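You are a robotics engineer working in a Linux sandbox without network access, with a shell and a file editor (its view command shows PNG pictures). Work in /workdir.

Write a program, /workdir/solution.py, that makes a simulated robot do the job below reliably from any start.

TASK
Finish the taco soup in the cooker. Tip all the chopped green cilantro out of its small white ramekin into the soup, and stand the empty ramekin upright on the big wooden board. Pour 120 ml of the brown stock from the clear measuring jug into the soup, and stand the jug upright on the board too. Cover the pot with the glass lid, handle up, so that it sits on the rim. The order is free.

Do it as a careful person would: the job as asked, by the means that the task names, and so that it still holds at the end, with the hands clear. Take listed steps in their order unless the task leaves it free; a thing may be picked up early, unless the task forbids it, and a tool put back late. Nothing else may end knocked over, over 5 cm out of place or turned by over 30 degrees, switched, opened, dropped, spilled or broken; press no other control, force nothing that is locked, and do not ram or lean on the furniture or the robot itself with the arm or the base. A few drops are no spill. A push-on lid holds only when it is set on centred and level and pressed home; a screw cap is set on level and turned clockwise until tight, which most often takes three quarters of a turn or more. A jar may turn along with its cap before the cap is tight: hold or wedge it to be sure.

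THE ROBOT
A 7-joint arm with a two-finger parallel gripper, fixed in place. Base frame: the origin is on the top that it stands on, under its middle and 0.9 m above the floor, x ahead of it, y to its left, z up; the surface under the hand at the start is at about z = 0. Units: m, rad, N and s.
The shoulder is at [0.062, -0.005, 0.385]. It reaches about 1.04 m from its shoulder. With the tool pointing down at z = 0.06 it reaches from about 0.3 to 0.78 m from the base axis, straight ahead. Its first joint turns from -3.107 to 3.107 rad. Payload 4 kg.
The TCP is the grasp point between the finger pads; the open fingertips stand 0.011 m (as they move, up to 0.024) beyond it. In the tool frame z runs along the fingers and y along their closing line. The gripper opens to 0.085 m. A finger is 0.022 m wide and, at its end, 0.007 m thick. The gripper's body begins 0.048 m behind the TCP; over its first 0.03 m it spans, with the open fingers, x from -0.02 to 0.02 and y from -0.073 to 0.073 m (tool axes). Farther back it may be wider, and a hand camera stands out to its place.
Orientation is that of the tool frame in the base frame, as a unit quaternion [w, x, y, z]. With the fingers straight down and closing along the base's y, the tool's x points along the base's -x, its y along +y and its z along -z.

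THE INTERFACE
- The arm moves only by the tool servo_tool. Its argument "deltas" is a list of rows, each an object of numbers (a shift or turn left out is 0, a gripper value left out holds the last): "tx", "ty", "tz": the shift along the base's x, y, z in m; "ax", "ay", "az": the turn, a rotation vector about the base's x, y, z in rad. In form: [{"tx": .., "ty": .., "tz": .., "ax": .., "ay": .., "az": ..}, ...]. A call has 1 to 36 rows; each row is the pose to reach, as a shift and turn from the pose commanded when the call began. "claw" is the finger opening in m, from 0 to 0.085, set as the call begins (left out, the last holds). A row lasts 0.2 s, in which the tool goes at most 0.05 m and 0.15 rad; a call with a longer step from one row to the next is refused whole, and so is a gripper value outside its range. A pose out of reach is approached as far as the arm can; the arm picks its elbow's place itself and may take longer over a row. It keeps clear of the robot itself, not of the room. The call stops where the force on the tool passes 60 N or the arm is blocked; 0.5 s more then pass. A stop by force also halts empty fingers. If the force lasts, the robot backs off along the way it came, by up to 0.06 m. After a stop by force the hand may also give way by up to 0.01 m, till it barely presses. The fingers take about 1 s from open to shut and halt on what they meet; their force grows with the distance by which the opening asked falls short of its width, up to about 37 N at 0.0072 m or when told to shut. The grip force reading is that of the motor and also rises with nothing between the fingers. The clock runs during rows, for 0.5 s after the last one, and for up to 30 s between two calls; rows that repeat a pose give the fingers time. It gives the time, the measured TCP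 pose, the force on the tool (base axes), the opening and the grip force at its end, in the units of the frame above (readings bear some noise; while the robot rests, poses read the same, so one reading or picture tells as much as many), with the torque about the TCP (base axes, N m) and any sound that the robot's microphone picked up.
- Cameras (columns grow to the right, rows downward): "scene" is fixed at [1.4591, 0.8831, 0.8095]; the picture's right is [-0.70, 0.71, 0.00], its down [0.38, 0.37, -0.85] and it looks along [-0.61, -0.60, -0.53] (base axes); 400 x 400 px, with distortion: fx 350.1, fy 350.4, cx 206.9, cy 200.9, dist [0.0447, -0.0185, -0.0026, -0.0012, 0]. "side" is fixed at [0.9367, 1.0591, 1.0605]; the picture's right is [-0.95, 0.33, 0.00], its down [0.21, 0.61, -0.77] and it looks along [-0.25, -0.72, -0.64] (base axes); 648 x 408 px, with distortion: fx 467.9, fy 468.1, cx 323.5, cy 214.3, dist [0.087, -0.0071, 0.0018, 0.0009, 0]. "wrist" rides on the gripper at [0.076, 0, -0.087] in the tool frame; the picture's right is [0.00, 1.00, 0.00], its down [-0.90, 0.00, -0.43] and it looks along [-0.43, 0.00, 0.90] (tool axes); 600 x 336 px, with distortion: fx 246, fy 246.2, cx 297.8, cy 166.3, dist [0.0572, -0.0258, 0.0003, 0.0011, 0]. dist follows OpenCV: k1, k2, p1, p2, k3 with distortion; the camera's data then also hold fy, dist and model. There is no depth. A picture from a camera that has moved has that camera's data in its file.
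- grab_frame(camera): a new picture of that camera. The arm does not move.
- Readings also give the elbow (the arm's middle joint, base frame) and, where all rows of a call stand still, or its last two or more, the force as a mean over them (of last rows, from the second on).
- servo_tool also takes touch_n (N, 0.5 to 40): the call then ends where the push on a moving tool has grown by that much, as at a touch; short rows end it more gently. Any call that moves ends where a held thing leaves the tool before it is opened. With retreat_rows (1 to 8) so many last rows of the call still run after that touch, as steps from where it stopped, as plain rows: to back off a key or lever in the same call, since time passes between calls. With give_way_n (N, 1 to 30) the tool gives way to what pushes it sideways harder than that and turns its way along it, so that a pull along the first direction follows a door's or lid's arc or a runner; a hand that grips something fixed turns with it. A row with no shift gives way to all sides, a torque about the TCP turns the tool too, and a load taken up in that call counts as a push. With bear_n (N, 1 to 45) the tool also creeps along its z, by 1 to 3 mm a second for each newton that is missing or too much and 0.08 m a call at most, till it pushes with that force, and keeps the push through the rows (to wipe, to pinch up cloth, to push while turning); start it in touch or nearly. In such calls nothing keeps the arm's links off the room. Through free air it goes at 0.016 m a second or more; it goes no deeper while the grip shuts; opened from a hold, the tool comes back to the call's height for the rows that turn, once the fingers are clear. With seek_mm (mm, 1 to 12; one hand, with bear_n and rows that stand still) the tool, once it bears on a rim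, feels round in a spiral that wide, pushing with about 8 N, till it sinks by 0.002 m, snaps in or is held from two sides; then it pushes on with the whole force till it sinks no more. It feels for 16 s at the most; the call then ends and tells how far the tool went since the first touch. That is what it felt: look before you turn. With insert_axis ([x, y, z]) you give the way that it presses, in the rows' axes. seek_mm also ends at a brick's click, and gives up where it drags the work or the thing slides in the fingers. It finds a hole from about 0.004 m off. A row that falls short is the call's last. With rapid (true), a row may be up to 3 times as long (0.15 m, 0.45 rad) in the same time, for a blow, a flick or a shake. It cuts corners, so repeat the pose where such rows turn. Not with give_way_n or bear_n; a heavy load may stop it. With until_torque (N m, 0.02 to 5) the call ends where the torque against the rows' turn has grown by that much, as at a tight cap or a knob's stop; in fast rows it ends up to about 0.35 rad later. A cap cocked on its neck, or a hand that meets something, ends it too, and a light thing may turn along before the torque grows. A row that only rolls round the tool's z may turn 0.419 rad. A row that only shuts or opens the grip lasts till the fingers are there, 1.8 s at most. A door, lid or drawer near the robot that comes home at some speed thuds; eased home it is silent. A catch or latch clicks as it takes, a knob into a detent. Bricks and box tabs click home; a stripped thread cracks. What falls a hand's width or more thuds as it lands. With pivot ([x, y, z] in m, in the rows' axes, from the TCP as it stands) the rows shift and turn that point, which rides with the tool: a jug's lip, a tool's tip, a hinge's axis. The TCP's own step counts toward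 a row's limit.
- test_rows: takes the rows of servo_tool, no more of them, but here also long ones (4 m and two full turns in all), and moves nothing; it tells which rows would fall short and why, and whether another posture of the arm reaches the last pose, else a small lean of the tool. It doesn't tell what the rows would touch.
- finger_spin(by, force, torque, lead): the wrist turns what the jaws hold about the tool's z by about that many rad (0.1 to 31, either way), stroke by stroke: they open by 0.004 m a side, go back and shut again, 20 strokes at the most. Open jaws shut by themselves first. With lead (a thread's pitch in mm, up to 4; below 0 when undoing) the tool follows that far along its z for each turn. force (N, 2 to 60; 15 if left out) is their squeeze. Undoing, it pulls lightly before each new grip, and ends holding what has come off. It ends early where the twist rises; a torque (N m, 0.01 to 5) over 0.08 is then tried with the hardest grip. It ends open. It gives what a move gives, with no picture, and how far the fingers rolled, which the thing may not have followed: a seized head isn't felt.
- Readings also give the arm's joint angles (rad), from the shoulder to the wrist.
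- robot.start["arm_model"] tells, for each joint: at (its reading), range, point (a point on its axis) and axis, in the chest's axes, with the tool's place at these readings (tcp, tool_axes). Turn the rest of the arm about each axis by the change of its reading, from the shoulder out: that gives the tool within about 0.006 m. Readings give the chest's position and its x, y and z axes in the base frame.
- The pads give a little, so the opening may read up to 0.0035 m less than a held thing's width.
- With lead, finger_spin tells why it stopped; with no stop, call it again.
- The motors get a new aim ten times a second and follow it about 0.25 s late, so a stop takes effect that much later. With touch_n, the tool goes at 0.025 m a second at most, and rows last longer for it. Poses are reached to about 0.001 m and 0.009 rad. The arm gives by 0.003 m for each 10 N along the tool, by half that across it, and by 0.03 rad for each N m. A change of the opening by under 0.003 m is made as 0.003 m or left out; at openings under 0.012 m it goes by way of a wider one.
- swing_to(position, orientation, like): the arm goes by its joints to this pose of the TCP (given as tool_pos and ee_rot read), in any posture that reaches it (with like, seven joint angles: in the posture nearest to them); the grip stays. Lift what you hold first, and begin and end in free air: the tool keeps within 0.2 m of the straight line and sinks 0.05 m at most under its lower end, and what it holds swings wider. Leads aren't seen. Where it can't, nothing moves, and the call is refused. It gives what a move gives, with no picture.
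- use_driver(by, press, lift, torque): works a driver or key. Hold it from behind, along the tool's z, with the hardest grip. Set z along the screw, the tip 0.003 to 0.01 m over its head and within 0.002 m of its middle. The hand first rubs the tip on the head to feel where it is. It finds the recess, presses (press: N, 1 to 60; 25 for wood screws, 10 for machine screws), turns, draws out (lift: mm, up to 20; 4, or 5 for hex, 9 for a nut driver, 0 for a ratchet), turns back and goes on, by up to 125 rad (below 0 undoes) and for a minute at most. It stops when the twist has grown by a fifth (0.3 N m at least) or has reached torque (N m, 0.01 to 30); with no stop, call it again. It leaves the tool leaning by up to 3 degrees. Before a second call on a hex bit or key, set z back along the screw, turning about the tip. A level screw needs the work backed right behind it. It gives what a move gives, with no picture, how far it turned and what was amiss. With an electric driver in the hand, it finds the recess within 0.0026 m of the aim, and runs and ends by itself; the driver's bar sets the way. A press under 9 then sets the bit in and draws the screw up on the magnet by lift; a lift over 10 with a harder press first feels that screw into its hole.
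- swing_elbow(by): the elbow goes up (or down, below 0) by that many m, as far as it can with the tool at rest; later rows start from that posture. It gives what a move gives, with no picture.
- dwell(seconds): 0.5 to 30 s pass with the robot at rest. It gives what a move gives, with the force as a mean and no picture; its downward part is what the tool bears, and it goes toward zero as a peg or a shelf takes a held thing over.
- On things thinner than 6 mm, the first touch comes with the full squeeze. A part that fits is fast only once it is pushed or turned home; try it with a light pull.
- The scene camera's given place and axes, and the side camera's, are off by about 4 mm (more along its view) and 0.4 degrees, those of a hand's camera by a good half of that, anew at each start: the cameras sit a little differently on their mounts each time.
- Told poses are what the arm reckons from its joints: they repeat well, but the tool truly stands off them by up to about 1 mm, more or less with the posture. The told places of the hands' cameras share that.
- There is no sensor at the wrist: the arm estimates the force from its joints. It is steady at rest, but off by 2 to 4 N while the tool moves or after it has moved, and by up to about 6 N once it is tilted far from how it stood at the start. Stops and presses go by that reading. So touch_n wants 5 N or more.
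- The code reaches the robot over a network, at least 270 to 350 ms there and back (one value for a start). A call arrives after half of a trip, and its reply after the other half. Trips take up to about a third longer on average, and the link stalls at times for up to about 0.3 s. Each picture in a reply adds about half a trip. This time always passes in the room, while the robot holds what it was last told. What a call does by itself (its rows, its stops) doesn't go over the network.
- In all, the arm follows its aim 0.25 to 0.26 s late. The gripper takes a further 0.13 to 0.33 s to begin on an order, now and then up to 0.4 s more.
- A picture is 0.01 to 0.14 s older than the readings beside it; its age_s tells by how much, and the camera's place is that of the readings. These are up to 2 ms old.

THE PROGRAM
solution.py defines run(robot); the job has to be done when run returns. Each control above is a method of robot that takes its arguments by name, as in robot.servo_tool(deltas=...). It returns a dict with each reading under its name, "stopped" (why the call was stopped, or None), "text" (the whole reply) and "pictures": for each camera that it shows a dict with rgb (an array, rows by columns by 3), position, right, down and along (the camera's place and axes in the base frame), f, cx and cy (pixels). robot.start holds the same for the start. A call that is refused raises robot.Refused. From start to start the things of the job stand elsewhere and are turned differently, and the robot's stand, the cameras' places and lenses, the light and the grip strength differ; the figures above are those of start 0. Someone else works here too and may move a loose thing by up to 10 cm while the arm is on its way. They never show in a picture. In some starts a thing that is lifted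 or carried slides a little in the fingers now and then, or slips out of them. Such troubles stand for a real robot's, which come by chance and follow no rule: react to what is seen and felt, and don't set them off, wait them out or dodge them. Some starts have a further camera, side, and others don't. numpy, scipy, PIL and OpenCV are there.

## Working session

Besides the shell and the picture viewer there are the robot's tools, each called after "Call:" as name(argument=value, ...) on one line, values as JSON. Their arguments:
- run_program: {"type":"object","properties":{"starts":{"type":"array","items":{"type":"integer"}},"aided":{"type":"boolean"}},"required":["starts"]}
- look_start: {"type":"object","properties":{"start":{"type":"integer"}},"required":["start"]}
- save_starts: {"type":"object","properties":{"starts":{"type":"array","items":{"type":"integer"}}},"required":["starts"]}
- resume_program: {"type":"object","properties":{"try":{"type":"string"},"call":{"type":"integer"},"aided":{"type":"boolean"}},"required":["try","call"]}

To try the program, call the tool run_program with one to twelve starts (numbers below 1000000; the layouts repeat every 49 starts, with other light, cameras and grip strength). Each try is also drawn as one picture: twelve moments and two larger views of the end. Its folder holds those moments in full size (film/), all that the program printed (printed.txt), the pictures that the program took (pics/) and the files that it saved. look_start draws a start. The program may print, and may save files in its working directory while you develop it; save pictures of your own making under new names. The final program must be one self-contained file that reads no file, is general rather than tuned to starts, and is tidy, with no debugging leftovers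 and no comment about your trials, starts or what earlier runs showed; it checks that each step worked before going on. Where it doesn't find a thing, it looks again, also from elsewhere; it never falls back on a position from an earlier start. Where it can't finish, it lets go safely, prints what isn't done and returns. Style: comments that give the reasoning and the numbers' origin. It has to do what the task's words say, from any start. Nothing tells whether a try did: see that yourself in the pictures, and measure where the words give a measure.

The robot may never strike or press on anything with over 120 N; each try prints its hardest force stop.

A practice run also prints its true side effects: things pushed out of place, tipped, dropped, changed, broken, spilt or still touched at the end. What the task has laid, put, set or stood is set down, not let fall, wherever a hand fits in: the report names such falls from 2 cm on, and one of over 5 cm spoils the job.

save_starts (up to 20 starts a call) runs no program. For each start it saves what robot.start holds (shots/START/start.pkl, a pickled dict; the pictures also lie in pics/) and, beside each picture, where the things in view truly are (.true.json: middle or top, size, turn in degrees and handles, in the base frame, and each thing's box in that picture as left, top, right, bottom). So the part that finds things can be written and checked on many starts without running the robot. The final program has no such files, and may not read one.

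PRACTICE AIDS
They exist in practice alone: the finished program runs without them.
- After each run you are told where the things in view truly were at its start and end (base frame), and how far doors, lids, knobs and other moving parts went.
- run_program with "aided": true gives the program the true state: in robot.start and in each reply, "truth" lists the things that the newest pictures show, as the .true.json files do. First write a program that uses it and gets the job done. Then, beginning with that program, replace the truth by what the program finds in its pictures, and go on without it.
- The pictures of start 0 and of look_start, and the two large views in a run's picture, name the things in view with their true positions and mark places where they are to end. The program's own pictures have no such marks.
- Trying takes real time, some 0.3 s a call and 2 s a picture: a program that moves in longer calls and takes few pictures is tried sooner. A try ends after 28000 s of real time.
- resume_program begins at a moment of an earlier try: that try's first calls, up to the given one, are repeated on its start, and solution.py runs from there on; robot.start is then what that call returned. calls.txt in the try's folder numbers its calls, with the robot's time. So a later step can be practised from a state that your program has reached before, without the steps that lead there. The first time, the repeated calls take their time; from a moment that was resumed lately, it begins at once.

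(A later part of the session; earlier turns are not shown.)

View /workdir/v/a.png

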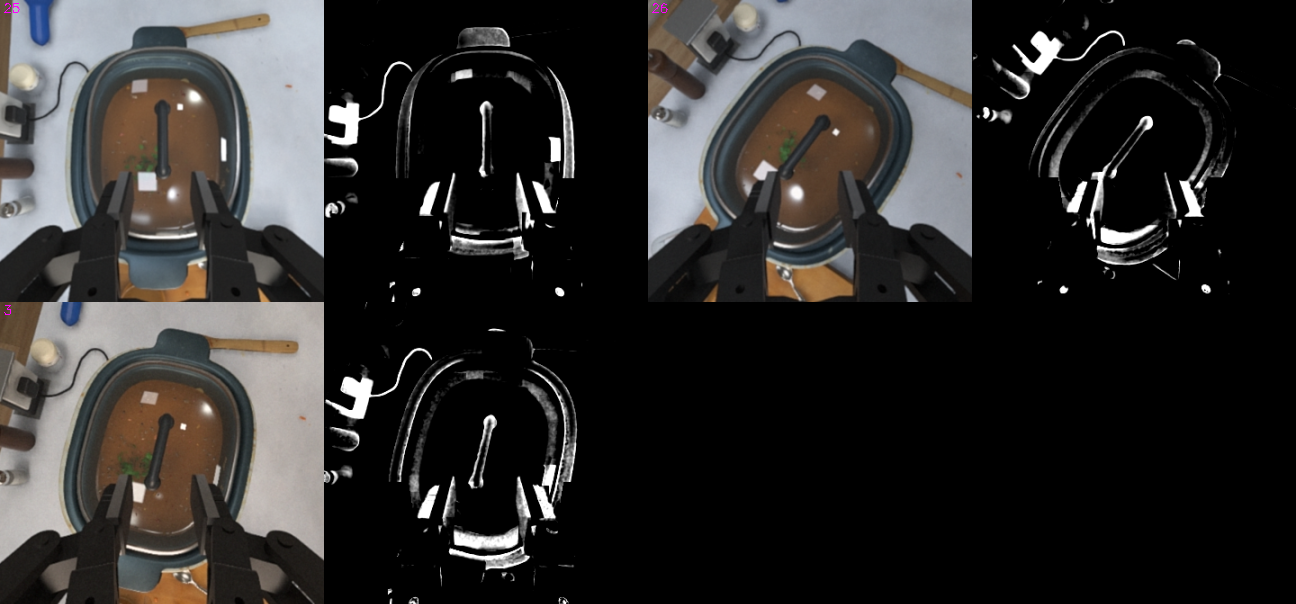

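```bash
cd /workdir && wc -l src/*.py && cat src/a_motion.py
```

```text
   431 src/a_motion.py
   418 src/a_motion_old.py
   332 src/b_see.py
   206 src/c_job.py
   345 src/c_job_old.py
   220 src/d_cook.py
    54 src/dev0.py
    95 src/exp1.py
     5 src/run1.py
     1 src/setup1.py
    19 src/t1.py
    27 src/t2.py
    28 src/t3.py
    69 src/t4.py
    71 src/truth_stub.py
  2321 total
from collections import namedtuple

import cv2
import numpy as np
from scipy import ndimage
from scipy.optimize import least_squares
from scipy.spatial.transform import Rotation

UP = np.array([0.0, 0.0, 1.0])
rad = np.radians


class Trouble(Exception):
    """A step did not work out; the text says what was seen or felt."""


class NoWay(Trouble):
    """No plan is within the arm's means; nothing has moved."""


# ------------------------------------------------------------------ geometry
# All of these work on one value or on whole arrays of them.

def norm(v):
    return np.linalg.norm(v, axis=-1)


def unit(v):
    return v / np.maximum(norm(v), 1e-9)[..., None]


def vec(*parts):
    return np.stack(np.broadcast_arrays(*parts), -1).astype(float)


def heading(angle):
    return vec(np.cos(angle), np.sin(angle), 0.0)


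def bearing(v):
    return np.arctan2(v[..., 1], v[..., 0])


def wrap(angle, period=2 * np.pi):
    return (angle + period / 2) % period - period / 2


def turn(v):
    """Rotation matrices of rotation vectors."""
    v = np.array(v, float)
    return Rotation.from_rotvec(v.reshape(-1, 3)).as_matrix().reshape(v.shape + (3,))


def turn_of(R):
    """Rotation vectors of rotation matrices."""
    m = R - flip(R)
    axis = vec(m[..., 2, 1], m[..., 0, 2], m[..., 1, 0])
    angle = np.arctan2(norm(axis), np.trace(R, axis1=-2, axis2=-1) - 1)
    return unit(axis) * angle[..., None]


def spin(angle):
    return turn(vec(0.0, 0.0, angle))


def flip(R):
    return np.swapaxes(R, -1, -2)


def apply(R, v):
    return (R @ np.asarray(v, float)[..., None])[..., 0]


def tool_axes(along, closing):
    return np.stack([np.cross(closing, along), closing, along], -1)


def grid(*axes):
    """Every combination of the given values, one flat array for each axis."""
    return [a.ravel() for a in np.meshgrid(*axes, indexing="ij")]


# ------------------------------------------------------- the arm and the room

SHOULDER = np.array([0.062, -0.005, 0.385])
TCP_TO_WRIST = 0.31      # from the arm model
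REACH = 0.735            # of the wrist from the shoulder, with the arm stretched
# The arm's weight in N (its maker's link masses), lumped at the joints and the TCP, and the
# most that the shoulder holds by that reckoning: stretched out, it cannot lift the lid.
WEIGHTS = 9.81 * np.array([0, 0, 1.05, 1.25, 0.6, 1.0, 1.4, 0.4])
SHOULDER_TORQUE = 35.8
CLEAR_Z = 0.25           # 5 cm over the cooker, more than a thing can slide in the fingers

# The hand as balls (x, y, z, radius in the tool frame), with the jaws about 3 cm
# open: finger tips, knuckles, body, wrist, camera, sensor bar and cable box.
HAND = np.array([
    [0, 0.018, 0.008, 0.014], [0, -0.018, 0.008, 0.014],
    [0, 0.026, -0.03, 0.022], [0, -0.026, -0.03, 0.022],
    [0, 0.040, -0.062, 0.025], [0, -0.040, -0.062, 0.025],
    [0, 0, -0.10, 0.045], [0, 0, -0.15, 0.045], [0, 0, -0.20, 0.045],
    [0, 0, -0.25, 0.045], [0, 0, -0.31, 0.055], [0.078, 0, -0.099, 0.03],
    [0.055, 0.025, -0.153, 0.027], [0.055, -0.025, -0.153, 0.027],
    [-0.04, 0, -0.103, 0.027]])


class Block:
    """An upright block with rounded vertical edges; a cylinder is one too."""

    def __init__(self, xy, yaw, half, corner, z_range):
        self.xy, self.yaw, self.corner = np.array(xy[:2]), yaw, corner
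        self.half, self.z_range = np.array(half), z_range

    def flat_gap(self, P):
        dx, dy = P[..., 0] - self.xy[0], P[..., 1] - self.xy[1]
        c, s = np.cos(self.yaw), np.sin(self.yaw)
        a = abs(c * dx + s * dy) - self.half[0] + self.corner
        b = abs(c * dy - s * dx) - self.half[1] + self.corner
        return corner_gap(a, b) - self.corner

    def gap(self, P):
        low, high = self.z_range
        return corner_gap(self.flat_gap(P), np.maximum(low - P[..., 2], P[..., 2] - high))


def corner_gap(a, b):
    return np.hypot(np.maximum(a, 0), np.maximum(b, 0)) + np.minimum(np.maximum(a, b), 0)


def post(xy, radius, top):
    return Block(xy, 0.0, (radius, radius), radius, (-1.0, top))


# The robot's own fixed parts, measured in the fixed cameras' pictures.
PLATE = Block((0.012, 0.037), 0.0, (0.112, 0.178), 0.0, (0.06, 0.105))
POLE = post((-0.055, 0.172), 0.035, 0.95)
COLUMN = post(SHOULDER, 0.06, 0.44)
COUNTER = Block((0, 0), 0.0, (9, 9), 0.0, (-1.0, 0.0))


class Arm:
    """Kinematics for many postures at once, to foresee what the servo will do."""

    def __init__(self, start):
        model, chest = start["arm_model"], np.array(start["chest position"])
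        self.at = np.array(model["at"])
        self.low, self.high = np.array(model["range"]).T
        points = np.vstack([model["point"], model["tcp"]]) + chest
        self.root, self.links = points[0], np.diff(points, axis=0)
        self.axes = unit(np.array(model["axis"]))
        self.tool = np.array(model["tool_axes"]).T
        self.cross = np.cross(np.eye(3), self.axes[:, None, :])

    def forward(self, Q):
        """The seven joints' points and the TCP, the joints' axes, the tool's axes."""
        a = (Q - self.at)[:, :, None, None]
        turns = np.eye(3) + np.sin(a) * self.cross + (1 - np.cos(a)) * (self.cross @ self.cross)
        points, axes, R = np.empty((len(Q), 8, 3)), np.empty((len(Q), 7, 3)), np.eye(3)
        points[:, 0] = self.root
        for j in range(7):
            R = R @ turns[:, j]
            axes[:, j] = R @ self.axes[j]
            points[:, j + 1] = points[:, j] + R @ self.links[j]
        return points, axes, R @ self.tool

    def step(self, Q, p, R, damping):
        """The smallest joint change toward a pose, which is how the servo moves too."""
        points, axes, now = self.forward(Q)
        J = np.concatenate([np.cross(axes, points[:, 7:] - points[:, :7]), axes], 2)
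        miss = np.concatenate([p - points[:, 7], turn_of(R @ flip(now))], 1)
        dq = apply(J, np.linalg.solve(flip(J) @ J + damping * np.eye(6), miss[..., None])[..., 0])
        return Q + dq / np.maximum(1, abs(dq).max(1, keepdims=True) / 0.5)

    def postures(self, p, R):
        """Six postures a pose (elbow left, up, right; wrist either way): pose index, angles."""
        index, side = grid(np.arange(len(p)), [-0.7, 0.0, 0.7])
        p, R = p[index], R[index]
        azimuth = bearing(p - TCP_TO_WRIST * R[:, :, 2] - SHOULDER)
        Q = vec(azimuth + 0.8 * side, 0.6, side, 1.5, 0.0, 1.0, 0.0)
        for damping in [1e-2] * 6 + [1e-4] * 10:
            Q = self.step(Q, p, R, damping)
        other = Q * [1, 1, 1, 1, 1, -1, 1] + [0, 0, 0, 0, np.pi, 0, np.pi]
        return np.tile(index, 2), wrap(np.vstack([Q, other]))

    def track(self, Q, P, R, blocks, load, weight):
        """Follow paths P, R (path, step, ...) from postures Q with a load (balls in the tool
        frame, for each path) of some weight. Gives the last postures and each path's ease:
        1 with room to spare everywhere, 0 or less where it cannot be gone."""
        Q, ease = Q.copy(), np.ones(len(Q))
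        for k in range(P.shape[1]):
            i = np.flatnonzero(ease > 0)
            if not len(i):
                break
            q = self.step(self.step(Q[i], P[i, k], R[i, k], 1e-4), P[i, k], R[i, k], 1e-5)
            points, axes, now = self.forward(q)
            miss = norm(points[:, 7] - P[i, k]) + 0.2 * norm(turn_of(R[i, k] @ flip(now)))
            spare = np.minimum(q - self.low, self.high - q).min(1)
            gap = self.gap(points, now, blocks, load[i])
            levers = apply(points - points[:, 1:2], np.cross(axes[:, 1], UP))
            torque = abs(levers @ WEIGHTS + (levers[:, 7] + 0.03) * weight[i])
            # A joint that has to race is near a singular posture, where forecasts fail.
            race = abs(q - Q[i]).max(1)
            ease[i] = np.min([ease[i], (spare - 0.08) / 0.35, gap / 0.035, (0.6 - race) / 0.35,
                              (SHOULDER_TORQUE - torque) / 1.5, 2 - miss / 0.002], 0)
            Q[i] = q
        return Q, ease

    @staticmethod
    def gap(points, R, blocks, load):
        """The least distance of the arm, the hand and its load from the blocks and itself."""
        centres, radii = hand_balls(points[:, 7], R, load)
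        shoulder, elbow, wrist = points[:, 1:2], points[:, 3:4], points[:, 5:6]
        share = np.array([0.4, 0.7, 1.0])[:, None]
        upper, fore = shoulder + share * (elbow - shoulder), wrist + share * (elbow - wrist)
        links = np.concatenate([upper, fore], 1)
        gaps = [b.gap(links).min(1) - 0.055 for b in blocks + [POLE, COUNTER]]
        gaps += [(norm(centres - upper[:, j:j + 1]) - radii).min(1) - 0.06 for j in range(3)]
        return np.min(gaps + [hand_gap(centres, radii, blocks)], 0)


def hand_balls(p, R, load):
    balls = np.concatenate([np.broadcast_to(HAND, (len(R),) + HAND.shape), load], 1)
    return p[:, None] + balls[..., :3] @ flip(R), balls[..., 3]


def hand_gap(centres, radii, blocks):
    gaps = [(b.gap(centres) - radii).min(1) for b in blocks + [PLATE, POLE, COLUMN]]
    # The finger tips work close over the counter by design; the rest must not.
    return np.min(gaps + [(centres[:, 2:len(HAND), 2] - HAND[2:, 3]).min(1)], 0)


# ------------------------------------------------------------ paths and plans
# A "state" is x, y, z, yaw, tilt of a carried thing: its reference point (the lip that
# pours, or the lid's middle), the heading of its x axis and how far it tips that way.

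def lerp(a, b, count):
    share = np.linspace(0, 1, count + 1)[1:, None]
    return a[..., None, :] + share * (b - a)[..., None, :]


def polar(states):
    d = states[..., :2] - SHOULDER[:2]
    return np.concatenate([vec(norm(d), bearing(d)), states[..., 2:]], -1)


def between(a, b, fine=1.0):
    """States from a to b, some 4 cm or 8 degrees apart, on an arc around the shoulder."""
    span = np.maximum(norm((b - a)[..., :3]) / 0.04, abs(b - a)[..., 3:].max(-1) / 0.14)
    s = lerp(polar(a), polar(b), int(np.ceil(max(np.max(span) * fine, 1))))
    xy = SHOULDER[:2] + s[..., :1] * heading(s[..., 1])[..., :2]
    return np.concatenate([xy, s[..., 2:]], -1)


def attitude(states):
    return spin(states[..., 3]) @ turn(vec(0.0, states[..., 4], 0.0))


def tool_pose(states, grip_p, grip_R):
    """The TCP's pose for a thing's state, with the grip given in the thing's frame."""
    R = attitude(states)
    return states[..., :3] + apply(R, grip_p), R @ grip_R


def within_reach(states, grip_p, grip_R):
    """The states, drawn in toward the shoulder where the wrist would be over 0.70 m from
    it (the stretched arm makes 0.735 m)."""
    p, R = tool_pose(states, grip_p, grip_R)
    wrist = p - TCP_TO_WRIST * R[..., 2] - SHOULDER
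    excess = norm(wrist[..., :2]) - np.sqrt(np.maximum(0.70 ** 2 - wrist[..., 2] ** 2, 0))
    states = states.copy()
    states[..., :2] -= np.maximum(excess, 0)[..., None] * unit(wrist[..., :2])
    return states


def at_height(states, z):
    states = np.array(states, float)
    states[..., 2] = z
    return states


def raised(states, by):
    return at_height(states, states[..., 2] + by)


class Plans:
    """Rival plans, one row each in a set of named arrays. Every plan has a grip (grip_p,
    grip_R), a load and its weight, a state, a posture Q, its ease so far and a cost."""

    def __init__(self, arm, **columns):
        self.arm, self.columns = arm, columns

    def __getattr__(self, name):
        return self.columns[name]

    def __len__(self):
        return len(self.cost)

    def take(self, index):
        return Plans(self.arm, **{k: v[index] for k, v in self.columns.items()})

    def branch(self, count):
        """Each plan count times over, and the number of each copy."""
        index, option = grid(np.arange(len(self)), np.arange(count))
        return self.take(index), option

    def note(self, **columns):
        return Plans(self.arm, **{**self.columns, **columns})

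    def go(self, goal, blocks, loaded=True):
        """Move on to the goal states and keep the plans that get there."""
        if not len(self):
            raise NoWay("no room for the hand within the arm's reach")
        path = between(self.state, goal)
        P, R = tool_pose(path, self.grip_p[:, None], self.grip_R[:, None])
        load = self.load if loaded else self.load[:, :0]
        Q, ease = self.arm.track(self.Q, P, R, blocks, load, self.weight)
        plans = self.note(Q=Q, state=goal, ease=np.minimum(self.ease, ease),
                          cost=self.cost + 0.02 * norm(Q - self.Q))
        if not (ease > 0).any():
            raise NoWay("no clear way within the arm's reach")
        return plans.take(ease > 0)

    def fitting(self, column, blocks):
        """The plans that leave the hand room and the wrist in reach at these states: a quick
        sieve before the ways there are followed."""
        p, R = tool_pose(self.columns[column], self.grip_p, self.grip_R)
        spare = REACH - norm(p - TCP_TO_WRIST * R[..., 2] - SHOULDER)
        ease = np.minimum(hand_gap(*hand_balls(p, R, self.load), blocks), spare) / 0.035
        return self.note(ease=np.minimum(self.ease, ease)).take(ease > 0)

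    def go_to(self, column, blocks, **options):
        return self.go(self.columns[column], blocks, **options)

    def best(self, count, each=None):
        """The count best plans; if a column is named, only one for each value in it."""
        order = np.argsort(self.cost + 3 * (1 - self.ease) ** 2)
        if each:
            order = order[np.sort(np.unique(self.columns[each][order], True)[1])]
        return self.take(order[:count])


# ------------------------------------------------------------------ the robot

class Hand:
    """The robot's calls, with absolute poses and a check that each move arrived."""

    def __init__(self, robot):
        self.robot, self.arm = robot, Arm(robot.start)
        self.read(robot.start)
        self.p, self.R = self.seen_p, self.seen_R
        self.trail = []      # the poses passed, for finding the way back with a load

    def read(self, reply):
        w, x, y, z = reply["ee_rot"]
        self.seen_p = np.array(reply["tool_pos"])
        self.seen_R = Rotation.from_quat([x, y, z, w]).as_matrix()
        self.q, self.width = np.array(reply["joint angles"]), reply["width"]
        self.reply = reply

    def rows(self, P, R):
        deltas = np.concatenate([P - self.p, turn_of(R @ self.R.T)], 1)
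        return [dict(zip(("tx", "ty", "tz", "ax", "ay", "az"), map(float, d))) for d in deltas]

    def follow(self, P, R, speed=0.04, spin_speed=0.12, **options):
        """Go through the poses at up to speed (m) and spin_speed (rad) a row, easing in and
        out of each call so that nothing sloshes. True unless a touch_n ended it early."""
        P, R = np.vstack([[self.p], P]), np.vstack([[self.R], R])
        turns = turn_of(R[1:] @ flip(R[:-1]))
        legs = np.maximum(norm(np.diff(P, axis=0)) / speed, norm(turns) / spin_speed)
        clock = np.r_[0, np.cumsum(legs + 1e-6)]
        # Rows are turns from the call's first pose, so a call stays well under half a turn.
        calls = int(max(np.ceil(clock[-1] / 30), np.ceil(norm(turns).sum() / 2.6), 1))
        length = clock[-1] / calls
        count = int(np.ceil(length)) + (3 if length > 1 else 0)
        pace = np.minimum(np.minimum(np.arange(1, count + 1), np.arange(count, 0, -1)), 4)
        while pace.max() / pace.sum() * length > 1.001:
            pace = np.insert(pace, len(pace) // 2, 4)
        for call in range(calls):
            t = (call + np.cumsum(pace) / pace.sum()) * length
            i = np.clip(np.searchsorted(clock, t) - 1, 0, len(legs) - 1)
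            share = ((t - clock[i]) / (clock[i + 1] - clock[i]))[:, None]
            p, r = P[i] + share * (P[i + 1] - P[i]), turn(share * turns[i]) @ R[i]
            self.read(self.robot.servo_tool(deltas=self.rows(p, r), **options))
            there = self.arrived(p[-1], r[-1])
            last = np.argmin(norm(p - self.p) + 0.1 * norm(turn_of(r @ self.R.T)))
            self.trail += list(zip(p, r))[:last]
            if not there:
                if "touch_n" in options and self.reply["stopped"]:
                    return False
                raise Trouble(f"the arm fell short ({self.reply['stopped'] or 'out of reach'})")
        return True

    def arrived(self, p, R):
        """A call that falls short leaves the robot aiming at where it got to."""
        there = (not self.reply["stopped"] and norm(self.seen_p - p) < 0.012
                 and norm(turn_of(R @ self.seen_R.T)) < 0.06)
        self.p, self.R = (p, R) if there else (self.seen_p, self.seen_R)
        return there

    def move(self, p, R=None, **options):
        return self.follow([p], [self.R if R is None else R], **options)

    def back_off(self, shift):
        """A short, slow move out of whatever went wrong, taken as it comes."""
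        P = self.p + lerp(np.zeros(3), shift, 6)
        self.read(self.robot.servo_tool(deltas=self.rows(P, np.tile(self.R, (6, 1, 1)))))
        self.p, self.R = self.seen_p, self.seen_R

    def swing(self, p, R, q, blocks):
        """Go by the joints, if the way is clear of the room, which the robot does not check."""
        points, _, axes = self.arm.forward(lerp(self.q, q, 16))
        if self.arm.gap(points, axes, blocks, np.zeros((16, 0, 4))).min() < 0:
            return False
        x, y, z, w = Rotation.from_matrix(R).as_quat()
        try:
            self.read(self.robot.swing_to(position=p.tolist(), orientation=[w, x, y, z],
                                          like=q.tolist()))
        except self.robot.Refused:
            return False
        if not self.arrived(p, R):
            raise Trouble(f"a swing fell short ({self.reply['stopped']})")
        return True

    def jaws(self, opening):
        """Set the jaws; six rows cover their delay and their travel."""
        self.read(self.robot.servo_tool(deltas=[{"tz": 0.0}] * 6, claw=opening))

    def look(self, camera="wrist"):
        return self.robot.grab_frame(camera=camera)["pictures"][camera]

    def wait(self, seconds):
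        self.read(self.robot.dwell(seconds=seconds))
```

```bash
cd /workdir && cat src/b_see.py
```

```text
# ------------------------------------------------------------------ pictures

CAMERA_P = np.array([0.076, 0.0, -0.087])
CAMERA_R = np.array([[0, -0.9031, -0.4295], [1, 0, 0], [0, -0.4295, 0.9031]])
# What the wide open fingers hide of the picture, with 5 px to spare: the left half, mirrored.
FINGERS = np.array([[-10, 345], [36, 286], [80, 274], [133, 262], [165, 218], [188, 200],
                    [212, 200], [218, 238], [188, 308], [190, 345], [228, 345], [232, 324]])
FINGERS = np.vstack([FINGERS, FINGERS[::-1] * [-1, 1] + [596, 0]])


def ramp(value, zero, one):
    return np.clip((value - zero) / (one - zero), 0, 1)


class View:
    """A wrist picture with its camera, and maps of the colours that matter (NaN where the
    fingers are). shift is the camera's error of place, white the colour of the counter."""

    def __init__(self, picture, shift=np.zeros(3), white=np.ones(3), hidden=FINGERS):
        u, _, v = np.linalg.svd([picture[k] for k in ("right", "down", "along")])
        self.axes = u @ v
        self.eye = np.array(picture["position"]) + shift @ self.axes
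        self.focal = np.array([picture["f"], picture.get("fy", picture["f"])])
        self.middle = np.array([picture["cx"], picture["cy"]])
        self.dist = picture.get("dist", np.zeros(5))
        rgb = cv2.GaussianBlur((picture["rgb"] / white + 4).astype(np.float32), (0, 0), 0.7)
        r, g, b = cv2.split(rgb)
        grey, red, blue = rgb.mean(2), np.log(r / g), np.log(b / g)
        bright = np.percentile(rgb.min(2), 90)
        around = cv2.morphologyEx(grey, cv2.MORPH_CLOSE, np.ones((25, 25)))
        plain = ramp(np.hypot(red, blue), 0.25, 0.12)
        # As logs of red / green and blue / green, the cooker's teal is -0.18, 0.05, the
        # cilantro -0.55, -1.2, and stock, soup and wood 0.27 to 0.5, -0.3 to -0.8.
        self.maps = {
            "grey": grey / bright, "not red": -r / bright, "warm": (r - b) / bright,
            "teal": ramp(np.hypot(red + 0.19, (blue - 0.06) / 1.5), 0.14, 0.07),
            "green": ramp(red, -0.1, -0.25) * ramp(blue, -0.2, -0.45),
            "brown": ramp(red, 0.1, 0.2) * ramp(blue, -0.1, -0.25),
            "pale": plain * ramp(grey / bright, 0.3, 0.5),
            "dark": plain * ramp(grey / around, 0.7, 0.5)}
        for name in ("teal", "brown", "green", "dark"):
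            self.maps["not " + name] = 1 - self.maps[name]
        # Which way lines and edges of any colour run, as the cosine and sine of twice their
        # angle. Clutter averages out in these, and the picture's grain sets their floor.
        dx, dy = (cv2.Sobel(np.log(rgb), -1, k, 1 - k) for k in (1, 0))
        xx, yy, xy = (cv2.GaussianBlur(m.sum(2), (0, 0), 0.8) for m in (dx * dx, dy * dy, dx * dy))
        total = xx + yy + 1.5 * np.median(xx + yy)
        self.maps.update(cosine=(xx - yy) / total, sine=2 * xy / total)
        if hidden is not None:      # the fingers are 0.1 m from the camera
            hidden = ((hidden - self.middle) * 0.1 - self.focal * shift[:2]) / (0.1 - shift[2])
            for image in self.maps.values():
                cv2.fillPoly(image, [np.int32(hidden + self.middle)], np.nan)

    def pixels(self, P):
        q = (P - self.eye) @ self.axes.T
        x, y = np.moveaxis(np.clip(q[..., :2] / np.maximum(q[..., 2:], 1e-3), -1.5, 1.5), -1, 0)
        k1, k2, p1, p2, k3 = self.dist
        r = x * x + y * y
        gain = 1 + r * (k1 + r * (k2 + r * k3)) + 2 * (p1 * y + p2 * x)
        return vec(x * gain + p2 * r, y * gain + p1 * r) * self.focal + self.middle

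    def sample(self, colour, uv):
        table = uv.reshape(len(uv), -1, 2).astype(np.float32)
        values = cv2.remap(self.maps[colour], table, None, cv2.INTER_LINEAR, borderValue=np.nan)
        return values.reshape(uv.shape[:-1])

    def step(self, colour, curve, reach):
        """How much more of a colour there is to the left of a curve than to its right, at
        reach pixels either side, for each of its points; 0 where it is out of sight."""
        uv = self.pixels(curve)
        left = unit(np.gradient(uv, axis=-2))[..., ::-1] * [reach, -reach]
        return np.nan_to_num(self.sample(colour, uv + left) - self.sample(colour, uv - left))

    def follows(self, curve):
        """How clearly a line or an edge runs along a curve (1) or across it (-1)."""
        uv = self.pixels(curve)
        u, v = np.moveaxis(unit(np.gradient(uv, axis=-2)), -1, 0)
        cosine, sine = self.sample("cosine", uv), self.sample("sine", uv)
        return (v * v - u * u) * cosine - 2 * u * v * sine


def settle(score, guess, span, reach=6.0):
    """The values near a guess with the best score(values, reach), on ever finer grids. Edges
    are felt from some pixels away at first, and from one at the end."""
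    best, offsets = np.array(guess, float), vec(*grid(*[np.linspace(-1, 1, 5)] * len(guess)))
    for level in range(7):
        tries = best + offsets * span * 0.6 ** level
        scores = score(tries, max(reach * 0.6 ** level, 1.0))
        best = tries[np.argmax(scores)]
    return best, scores.max()


def line(a, b, count):
    return np.linspace(a, b, count)


def calibrate(pictures):
    """The camera's shift on its mount and the colour of the counter, from pictures taken with
    open jaws. The brightest of them, pixel by pixel, leaves the dark pads on a light ground."""
    rgb = np.array([p["rgb"] for p in pictures])
    light = rgb[(rgb.min(3) > 110) & (rgb.max(3) < 250)]
    white = np.median(light / light[:, 1:2], 0) if len(light) else np.ones(3)
    pose = dict(zip(("right", "down", "along"), CAMERA_R.T), position=CAMERA_P, rgb=rgb.max(0))
    view = View({**pictures[0], **pose}, hidden=None)
    # The right pad's outline: across its tip, down its end, and back along its far edge.
    edges = [line([0.011, 0.048, 0.0084], [0.011, 0.043, 0.0084], 8),
             line([0.008, 0.0418, 0.0084], [-0.006, 0.0418, 0.0084], 12),
             line([-0.0108, 0.0426, 0.003], [-0.0108, 0.0426, -0.02], 16)]
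    edges += [e[::-1] * [1, -1, 1] for e in edges]

    def score(shifts, reach):
        moved = [e - apply(CAMERA_R, shifts)[:, None] for e in edges]
        return np.mean([np.tanh(view.step("not red", e, reach) / 0.3).mean(1) for e in moved], 0)

    return settle(score, np.zeros(3), 0.005)[0], white


# -------------------------------------------------------------------- things
# Sizes were measured in the wrist camera's pictures. A thing's foot is the point under its
# middle; its yaw is that of its long side, or of the jug's spout.

Thing = namedtuple("Thing", "foot yaw")
CELL = 0.005
BOARD_Z = 0.032
SEAT_Z = 0.193
LID_BAR_Z = 0.07
POT = (0.181, 0.1512, 2.74)     # the rim's half axes and its power as a superellipse
LID = (0.16, 0.1285, 3.0)
BOARD = (0.29, 0.2225, 60.0)


def oval(a, b, power, z=0.0, count=96):
    t = (np.arange(count) + 0.5) * 2 * np.pi / count
    r = (abs(np.cos(t)) ** power + abs(np.sin(t)) ** power) ** (-1 / power)
    return vec(a * r * np.cos(t), b * r * np.sin(t), z)


def circle(radius, z, count=64):
    return oval(radius, radius, 2, z, count)


def band(a, b, power, inner, outer):
    """A test for the points between two scaled copies of a superellipse."""
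    def within(x, y):
        size = (abs(x / a) ** power + abs(y / b) ** power) ** (1 / power)
        return (inner <= size) & (size < outer)
    return within


def ring(inner, outer):
    return band(1, 1, 2, inner, outer)


def through(count, *corners):
    """Evenly spaced points along a path of straight pieces."""
    corners = np.array(corners, float)
    way = np.r_[0, np.cumsum(norm(np.diff(corners, axis=0)))]
    return vec(*[np.interp(np.linspace(0, way[-1], count), way, c) for c in corners.T])


def strip(x, y, half_x, half_y):
    """A test for the points of a rectangle."""
    return lambda a, b: (abs(a - x) < half_x) & (abs(b - y) < half_y)


# How each thing looks from above: its reach, the yaws worth trying, and patches of
# (colour, height, shape) that must all be there. The floor is as brown as the board and the
# stock, so what surrounds these weighs most.
PATTERNS = {
    "pot": (0.25, 18, [("teal", 0.2, band(*POT, 0.82, 0.98)),
                       ("not teal", 0.2, band(*POT, 1.05, 1.2)),
                       ("brown", 0.135, band(*POT, 0, 0.5))]),
    "board": (0.42, 45, [("brown", BOARD_Z, band(*BOARD, 0.85, 0.98)),
                         ("brown", BOARD_Z, band(*BOARD, 0, 0.85))]
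              + [("not brown", BOARD_Z, strip(0.315 * s, 0, 0.02, 0.22)) for s in (1, -1)]
              + [("not brown", BOARD_Z, strip(0, 0.2475 * s, 0.29, 0.02)) for s in (1, -1)]),
    "lid": (0.16, 24, [("dark", LID_BAR_Z, strip(0, 0, 0.052, 0.007)),
                       ("not dark", LID_BAR_Z, band(0.075, 0.025, 4, 1, 1.4)),
                       ("pale", 0.02, band(*LID, 0.4, 0.8))]),
    "jug": (0.1, 1, [("brown", 0.035, ring(0, 0.03)), ("brown", 0.035, ring(0.03, 0.045)),
                     ("not brown", 0.035, ring(0.058, 0.07)), ("pale", 0.02, ring(0.06, 0.1))]),
    "ramekin": (0.06, 1, [("green", 0.035, ring(0, 0.028)), ("not green", 0.046, ring(0.04, 0.05)),
                          ("pale", 0.046, ring(0.04, 0.05))])}


def overhead(views, colour, P):
    """The sum of a colour at points over the views, and how many views saw each point."""
    values = np.array([view.sample(colour, view.pixels(P)) for view in views])
    return np.nansum(values, 0), np.isfinite(values).sum(0).astype(np.float32)


def cells(middle, span, cell=CELL):
    steps = cell * np.arange(-round(span / cell), round(span / cell) + 1)
    return middle + vec(steps[:, None], steps, 0.0)


def matches(name, views, middle, span):
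    """The places within span of a point where a thing's pattern matches, the best first."""
    reach, turns, patches = PATTERNS[name]
    P, local = cells(middle, span + reach), cells(0.0, reach)
    maps = [overhead(views, colour, P + z * UP) for colour, z, _ in patches]
    yaws = np.arange(turns) * np.pi / turns
    match = np.tile(norm(P - middle) < span, (turns, 1, 1)).astype(np.float32)
    # A patch that is partly out of sight counts for less; a board's far side may well be.
    enough = 0.3 if name == "board" else 1.0
    for k, yaw in enumerate(yaws):
        x, y, _ = np.moveaxis(local @ spin(yaw), -1, 0)
        for (total, seen), (_, _, shape) in zip(maps, patches):
            kernel = (shape(x, y) / shape(x, y).sum()).astype(np.float32)
            match[k] *= (cv2.filter2D(total, -1, kernel)
                         / np.maximum(cv2.filter2D(seen, -1, kernel), enough))
    while match.max() > 0.1:
        k, i, j = np.unravel_index(match.argmax(), match.shape)
        yield Thing(P[i, j], yaws[k])
        match[:, norm(P - P[i, j]) < 0.12] = 0


# An outline is a list of edges: curves that are darker on their left, seen from above, or,
# where they have radii, the outlines of bodies made of balls.
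Edge = namedtuple("Edge", "points radii", defaults=[None])
HALF_TURN = np.array([-1, -1, 1])
POT_SIDE = oval(*POT, 0.197, 128)[8:56]
EAR = through(24, [0.19, -0.0475, 0.198], [0.205, -0.0465, 0.198], [0.215, -0.0415, 0.198],
              [0.219, -0.03, 0.198], [0.219, 0.03, 0.198], [0.215, 0.0415, 0.198],
              [0.205, 0.0465, 0.198], [0.19, 0.0475, 0.198])
LID_ARM = np.vstack([through(22, [0.002, 0, LID_BAR_Z], [0.037, 0, LID_BAR_Z], [0.0448, 0, 0.0666],
                             [0.048, 0, 0.059], [0.048, 0, 0.036]),
                     circle(0.01, 0.0335, 16) + [0.048, 0, 0]])
OUTLINES = {"pot": [Edge(e * way) for e in (POT_SIDE, EAR) for way in (1, HALF_TURN)],
            "lid": [Edge(np.vstack([LID_ARM, LID_ARM * HALF_TURN]),
                         np.tile([0.008] * 22 + [0.003] * 16, 2))]}
JUG_HANDLE = Edge(through(24, [-0.068, 0, 0.132], [-0.083, 0, 0.132], [-0.094, 0, 0.126],
                          [-0.098, 0, 0.114], [-0.097, 0, 0.04]), np.linspace(0.01, 0.007, 24))
SPOUT = Edge(through(32, [0.0505, -0.032, 0.145], [0.069, -0.008, 0.145], [0.071, 0, 0.145],
                     [0.069, 0.008, 0.145], [0.0505, 0.032, 0.145]))


def bore(height):
    """The jug's inner radius."""
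    return 0.0473 + 0.085 * height


# The two circles (radius, height) that a round thing shows, each with its alternatives: the
# jug's rim and the stock's edge, and the outside and inside of the ramekin's rim.
CIRCLES = {"jug": [[(0.0588, 0.145)], [(bore(z), z) for z in (0.015, 0.025, 0.035, 0.045)]],
           "ramekin": [[(0.0448, 0.0437)], [(0.04, 0.0468)]]}


def runs(edge, view, thing):
    """An edge as it shows in a view, in runs of four points in the thing's frame."""
    if edge.radii is None:
        return edge.points.reshape(-1, 4, 3)
    eye = (view.eye - thing.foot) @ spin(thing.yaw)
    back = unit(eye - edge.points)
    side = unit(np.cross(back, [1.0, 0, 0]))
    rings = circle(1.0, 0.0) @ np.stack([side, np.cross(back, side), back], 1)
    arcs = (edge.points[:, None] + rings * edge.radii[:, None, None]).reshape(-1, 4, 3)
    passes = norm(np.cross(unit(arcs[:, 1:3].mean(1) - eye)[:, None], edge.points - eye))
    return arcs[(passes > edge.radii - 0.0002).all(1)]


def fit(name, views, thing):
    """The pose of the pot or the lid, refined by its outline, and how well that shows (0 to
    1). Averaging along a run evens out the grain, and no run counts for more than 1."""
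    for share in (1.0, 0.3):
        parts = [(view, runs(edge, view, thing)) for view in views for edge in OUTLINES[name]]

        def score(tries, reach):
            feet, R = vec(*tries.T[:2], thing.foot[2])[:, None, None], flip(spin(tries[:, 2:]))
            steps = [view.step("not red", feet + P @ R, reach).mean(-1) for view, P in parts]
            return np.tanh(np.hstack(steps) / 0.3).mean(1)

        (x, y, yaw), shown = settle(score, [*thing.foot[:2], thing.yaw],
                                    share * np.array([0.008, 0.008, 0.08]), 6 * share)
        thing = Thing(np.array([x, y, thing.foot[2]]), yaw)
    return thing, shown


def clarity(view, curve):
    """How well a curve shows, over its part in sight, if that is 40 % or more."""
    values = view.follows(curve)
    return np.nansum(values, -1) / np.maximum(np.isfinite(values).sum(-1), 0.4 * values.shape[-1])


def recognise(name, view, thing, span):
    """A thing's pose within span of where it was thought to be, and how well it shows."""
    if name in OUTLINES:
        guesses = [thing, next(matches(name, [view], thing.foot, span), thing)]
        thing, shown = max((fit(name, [view], guess) for guess in guesses), key=lambda f: f[1])
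        if name == "lid":       # other dark things may pass for its handle, but have no rim
            shown = min(shown, clarity(view, thing.foot + oval(*LID, 0.008) @ spin(thing.yaw).T))
        return thing, shown
    P = cells(thing.foot, span, 0.002)
    shown = np.mean([np.max([clarity(view, P[:, :, None] + circle(*c)) for c in choices], 0)
                     for choices in CIRCLES[name]], 0)
    foot, yaw = P.reshape(-1, 3)[shown.argmax()], thing.yaw
    if name == "jug":
        def sticks_out(yaw):
            P = np.vstack([runs(edge, view, Thing(foot, yaw)) for edge in (JUG_HANDLE, SPOUT)])
            return np.nan_to_num(view.follows(foot + P @ spin(yaw).T)).mean()
        yaw = max(rad(np.arange(0, 360, 3)), key=sticks_out)
    return Thing(foot, yaw), shown.max()


def cilantro_in(view, ramekin):
    """The green area inside a ramekin seen from above, in square mm; one bit has about 40."""
    P = cells(ramekin.foot + 0.04 * UP, 0.04, 0.001)
    return np.nansum(view.sample("green", view.pixels(P))[norm((P - ramekin.foot)[..., :2]) < 0.038])


def stock_in(view, jug):
    """The stock in ml, from a low view, and how well its surface shows. The depth is taken
    from the surface to the stock's lower edge, so that the camera's errors drop out."""
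    around = circle(1.0, 0.0, 96).reshape(-1, 4, 3)

    def surface(tries, reach):
        x, y, z = tries.T[:, :, None, None]
        P = vec(x, y, jug.foot[2] + z) + bore(z)[..., None] * around
        steps = [view.step(colour, P, reach).mean(-1) for colour in ("grey", "warm")]
        return np.tanh(np.hypot(*steps) / 0.06).mean(1)

    tries = vec(*grid(*jug.foot[:2, None] + [-0.003, 0, 0.003], np.arange(0.008, 0.08, 0.001)))
    (x, y, top), shown = settle(surface, tries[np.argmax(surface(tries, 1.5))], 0.002, 1.5)
    z = np.arange(-0.003, 0.009, 0.0001)
    near = bore(0) * heading(bearing(view.eye - jug.foot) + np.linspace(-0.8, 0.8, 60))
    low = z[view.step("warm", near + vec(x, y, jug.foot[2] + z)[:, None], 1.5).mean(1).argmax()]
    height = view.eye[2] - jug.foot[2]
    # Measured against known amounts, the lower edge shows 1.4 mm too low on the pale counter.
    depth = (top - low) * (height - 0.002) / (height - low) - (0.0014 if jug.foot[2] == 0 else 0.0001)
    return 1e6 * np.pi * bore(depth / 2) ** 2 * depth, shown
```

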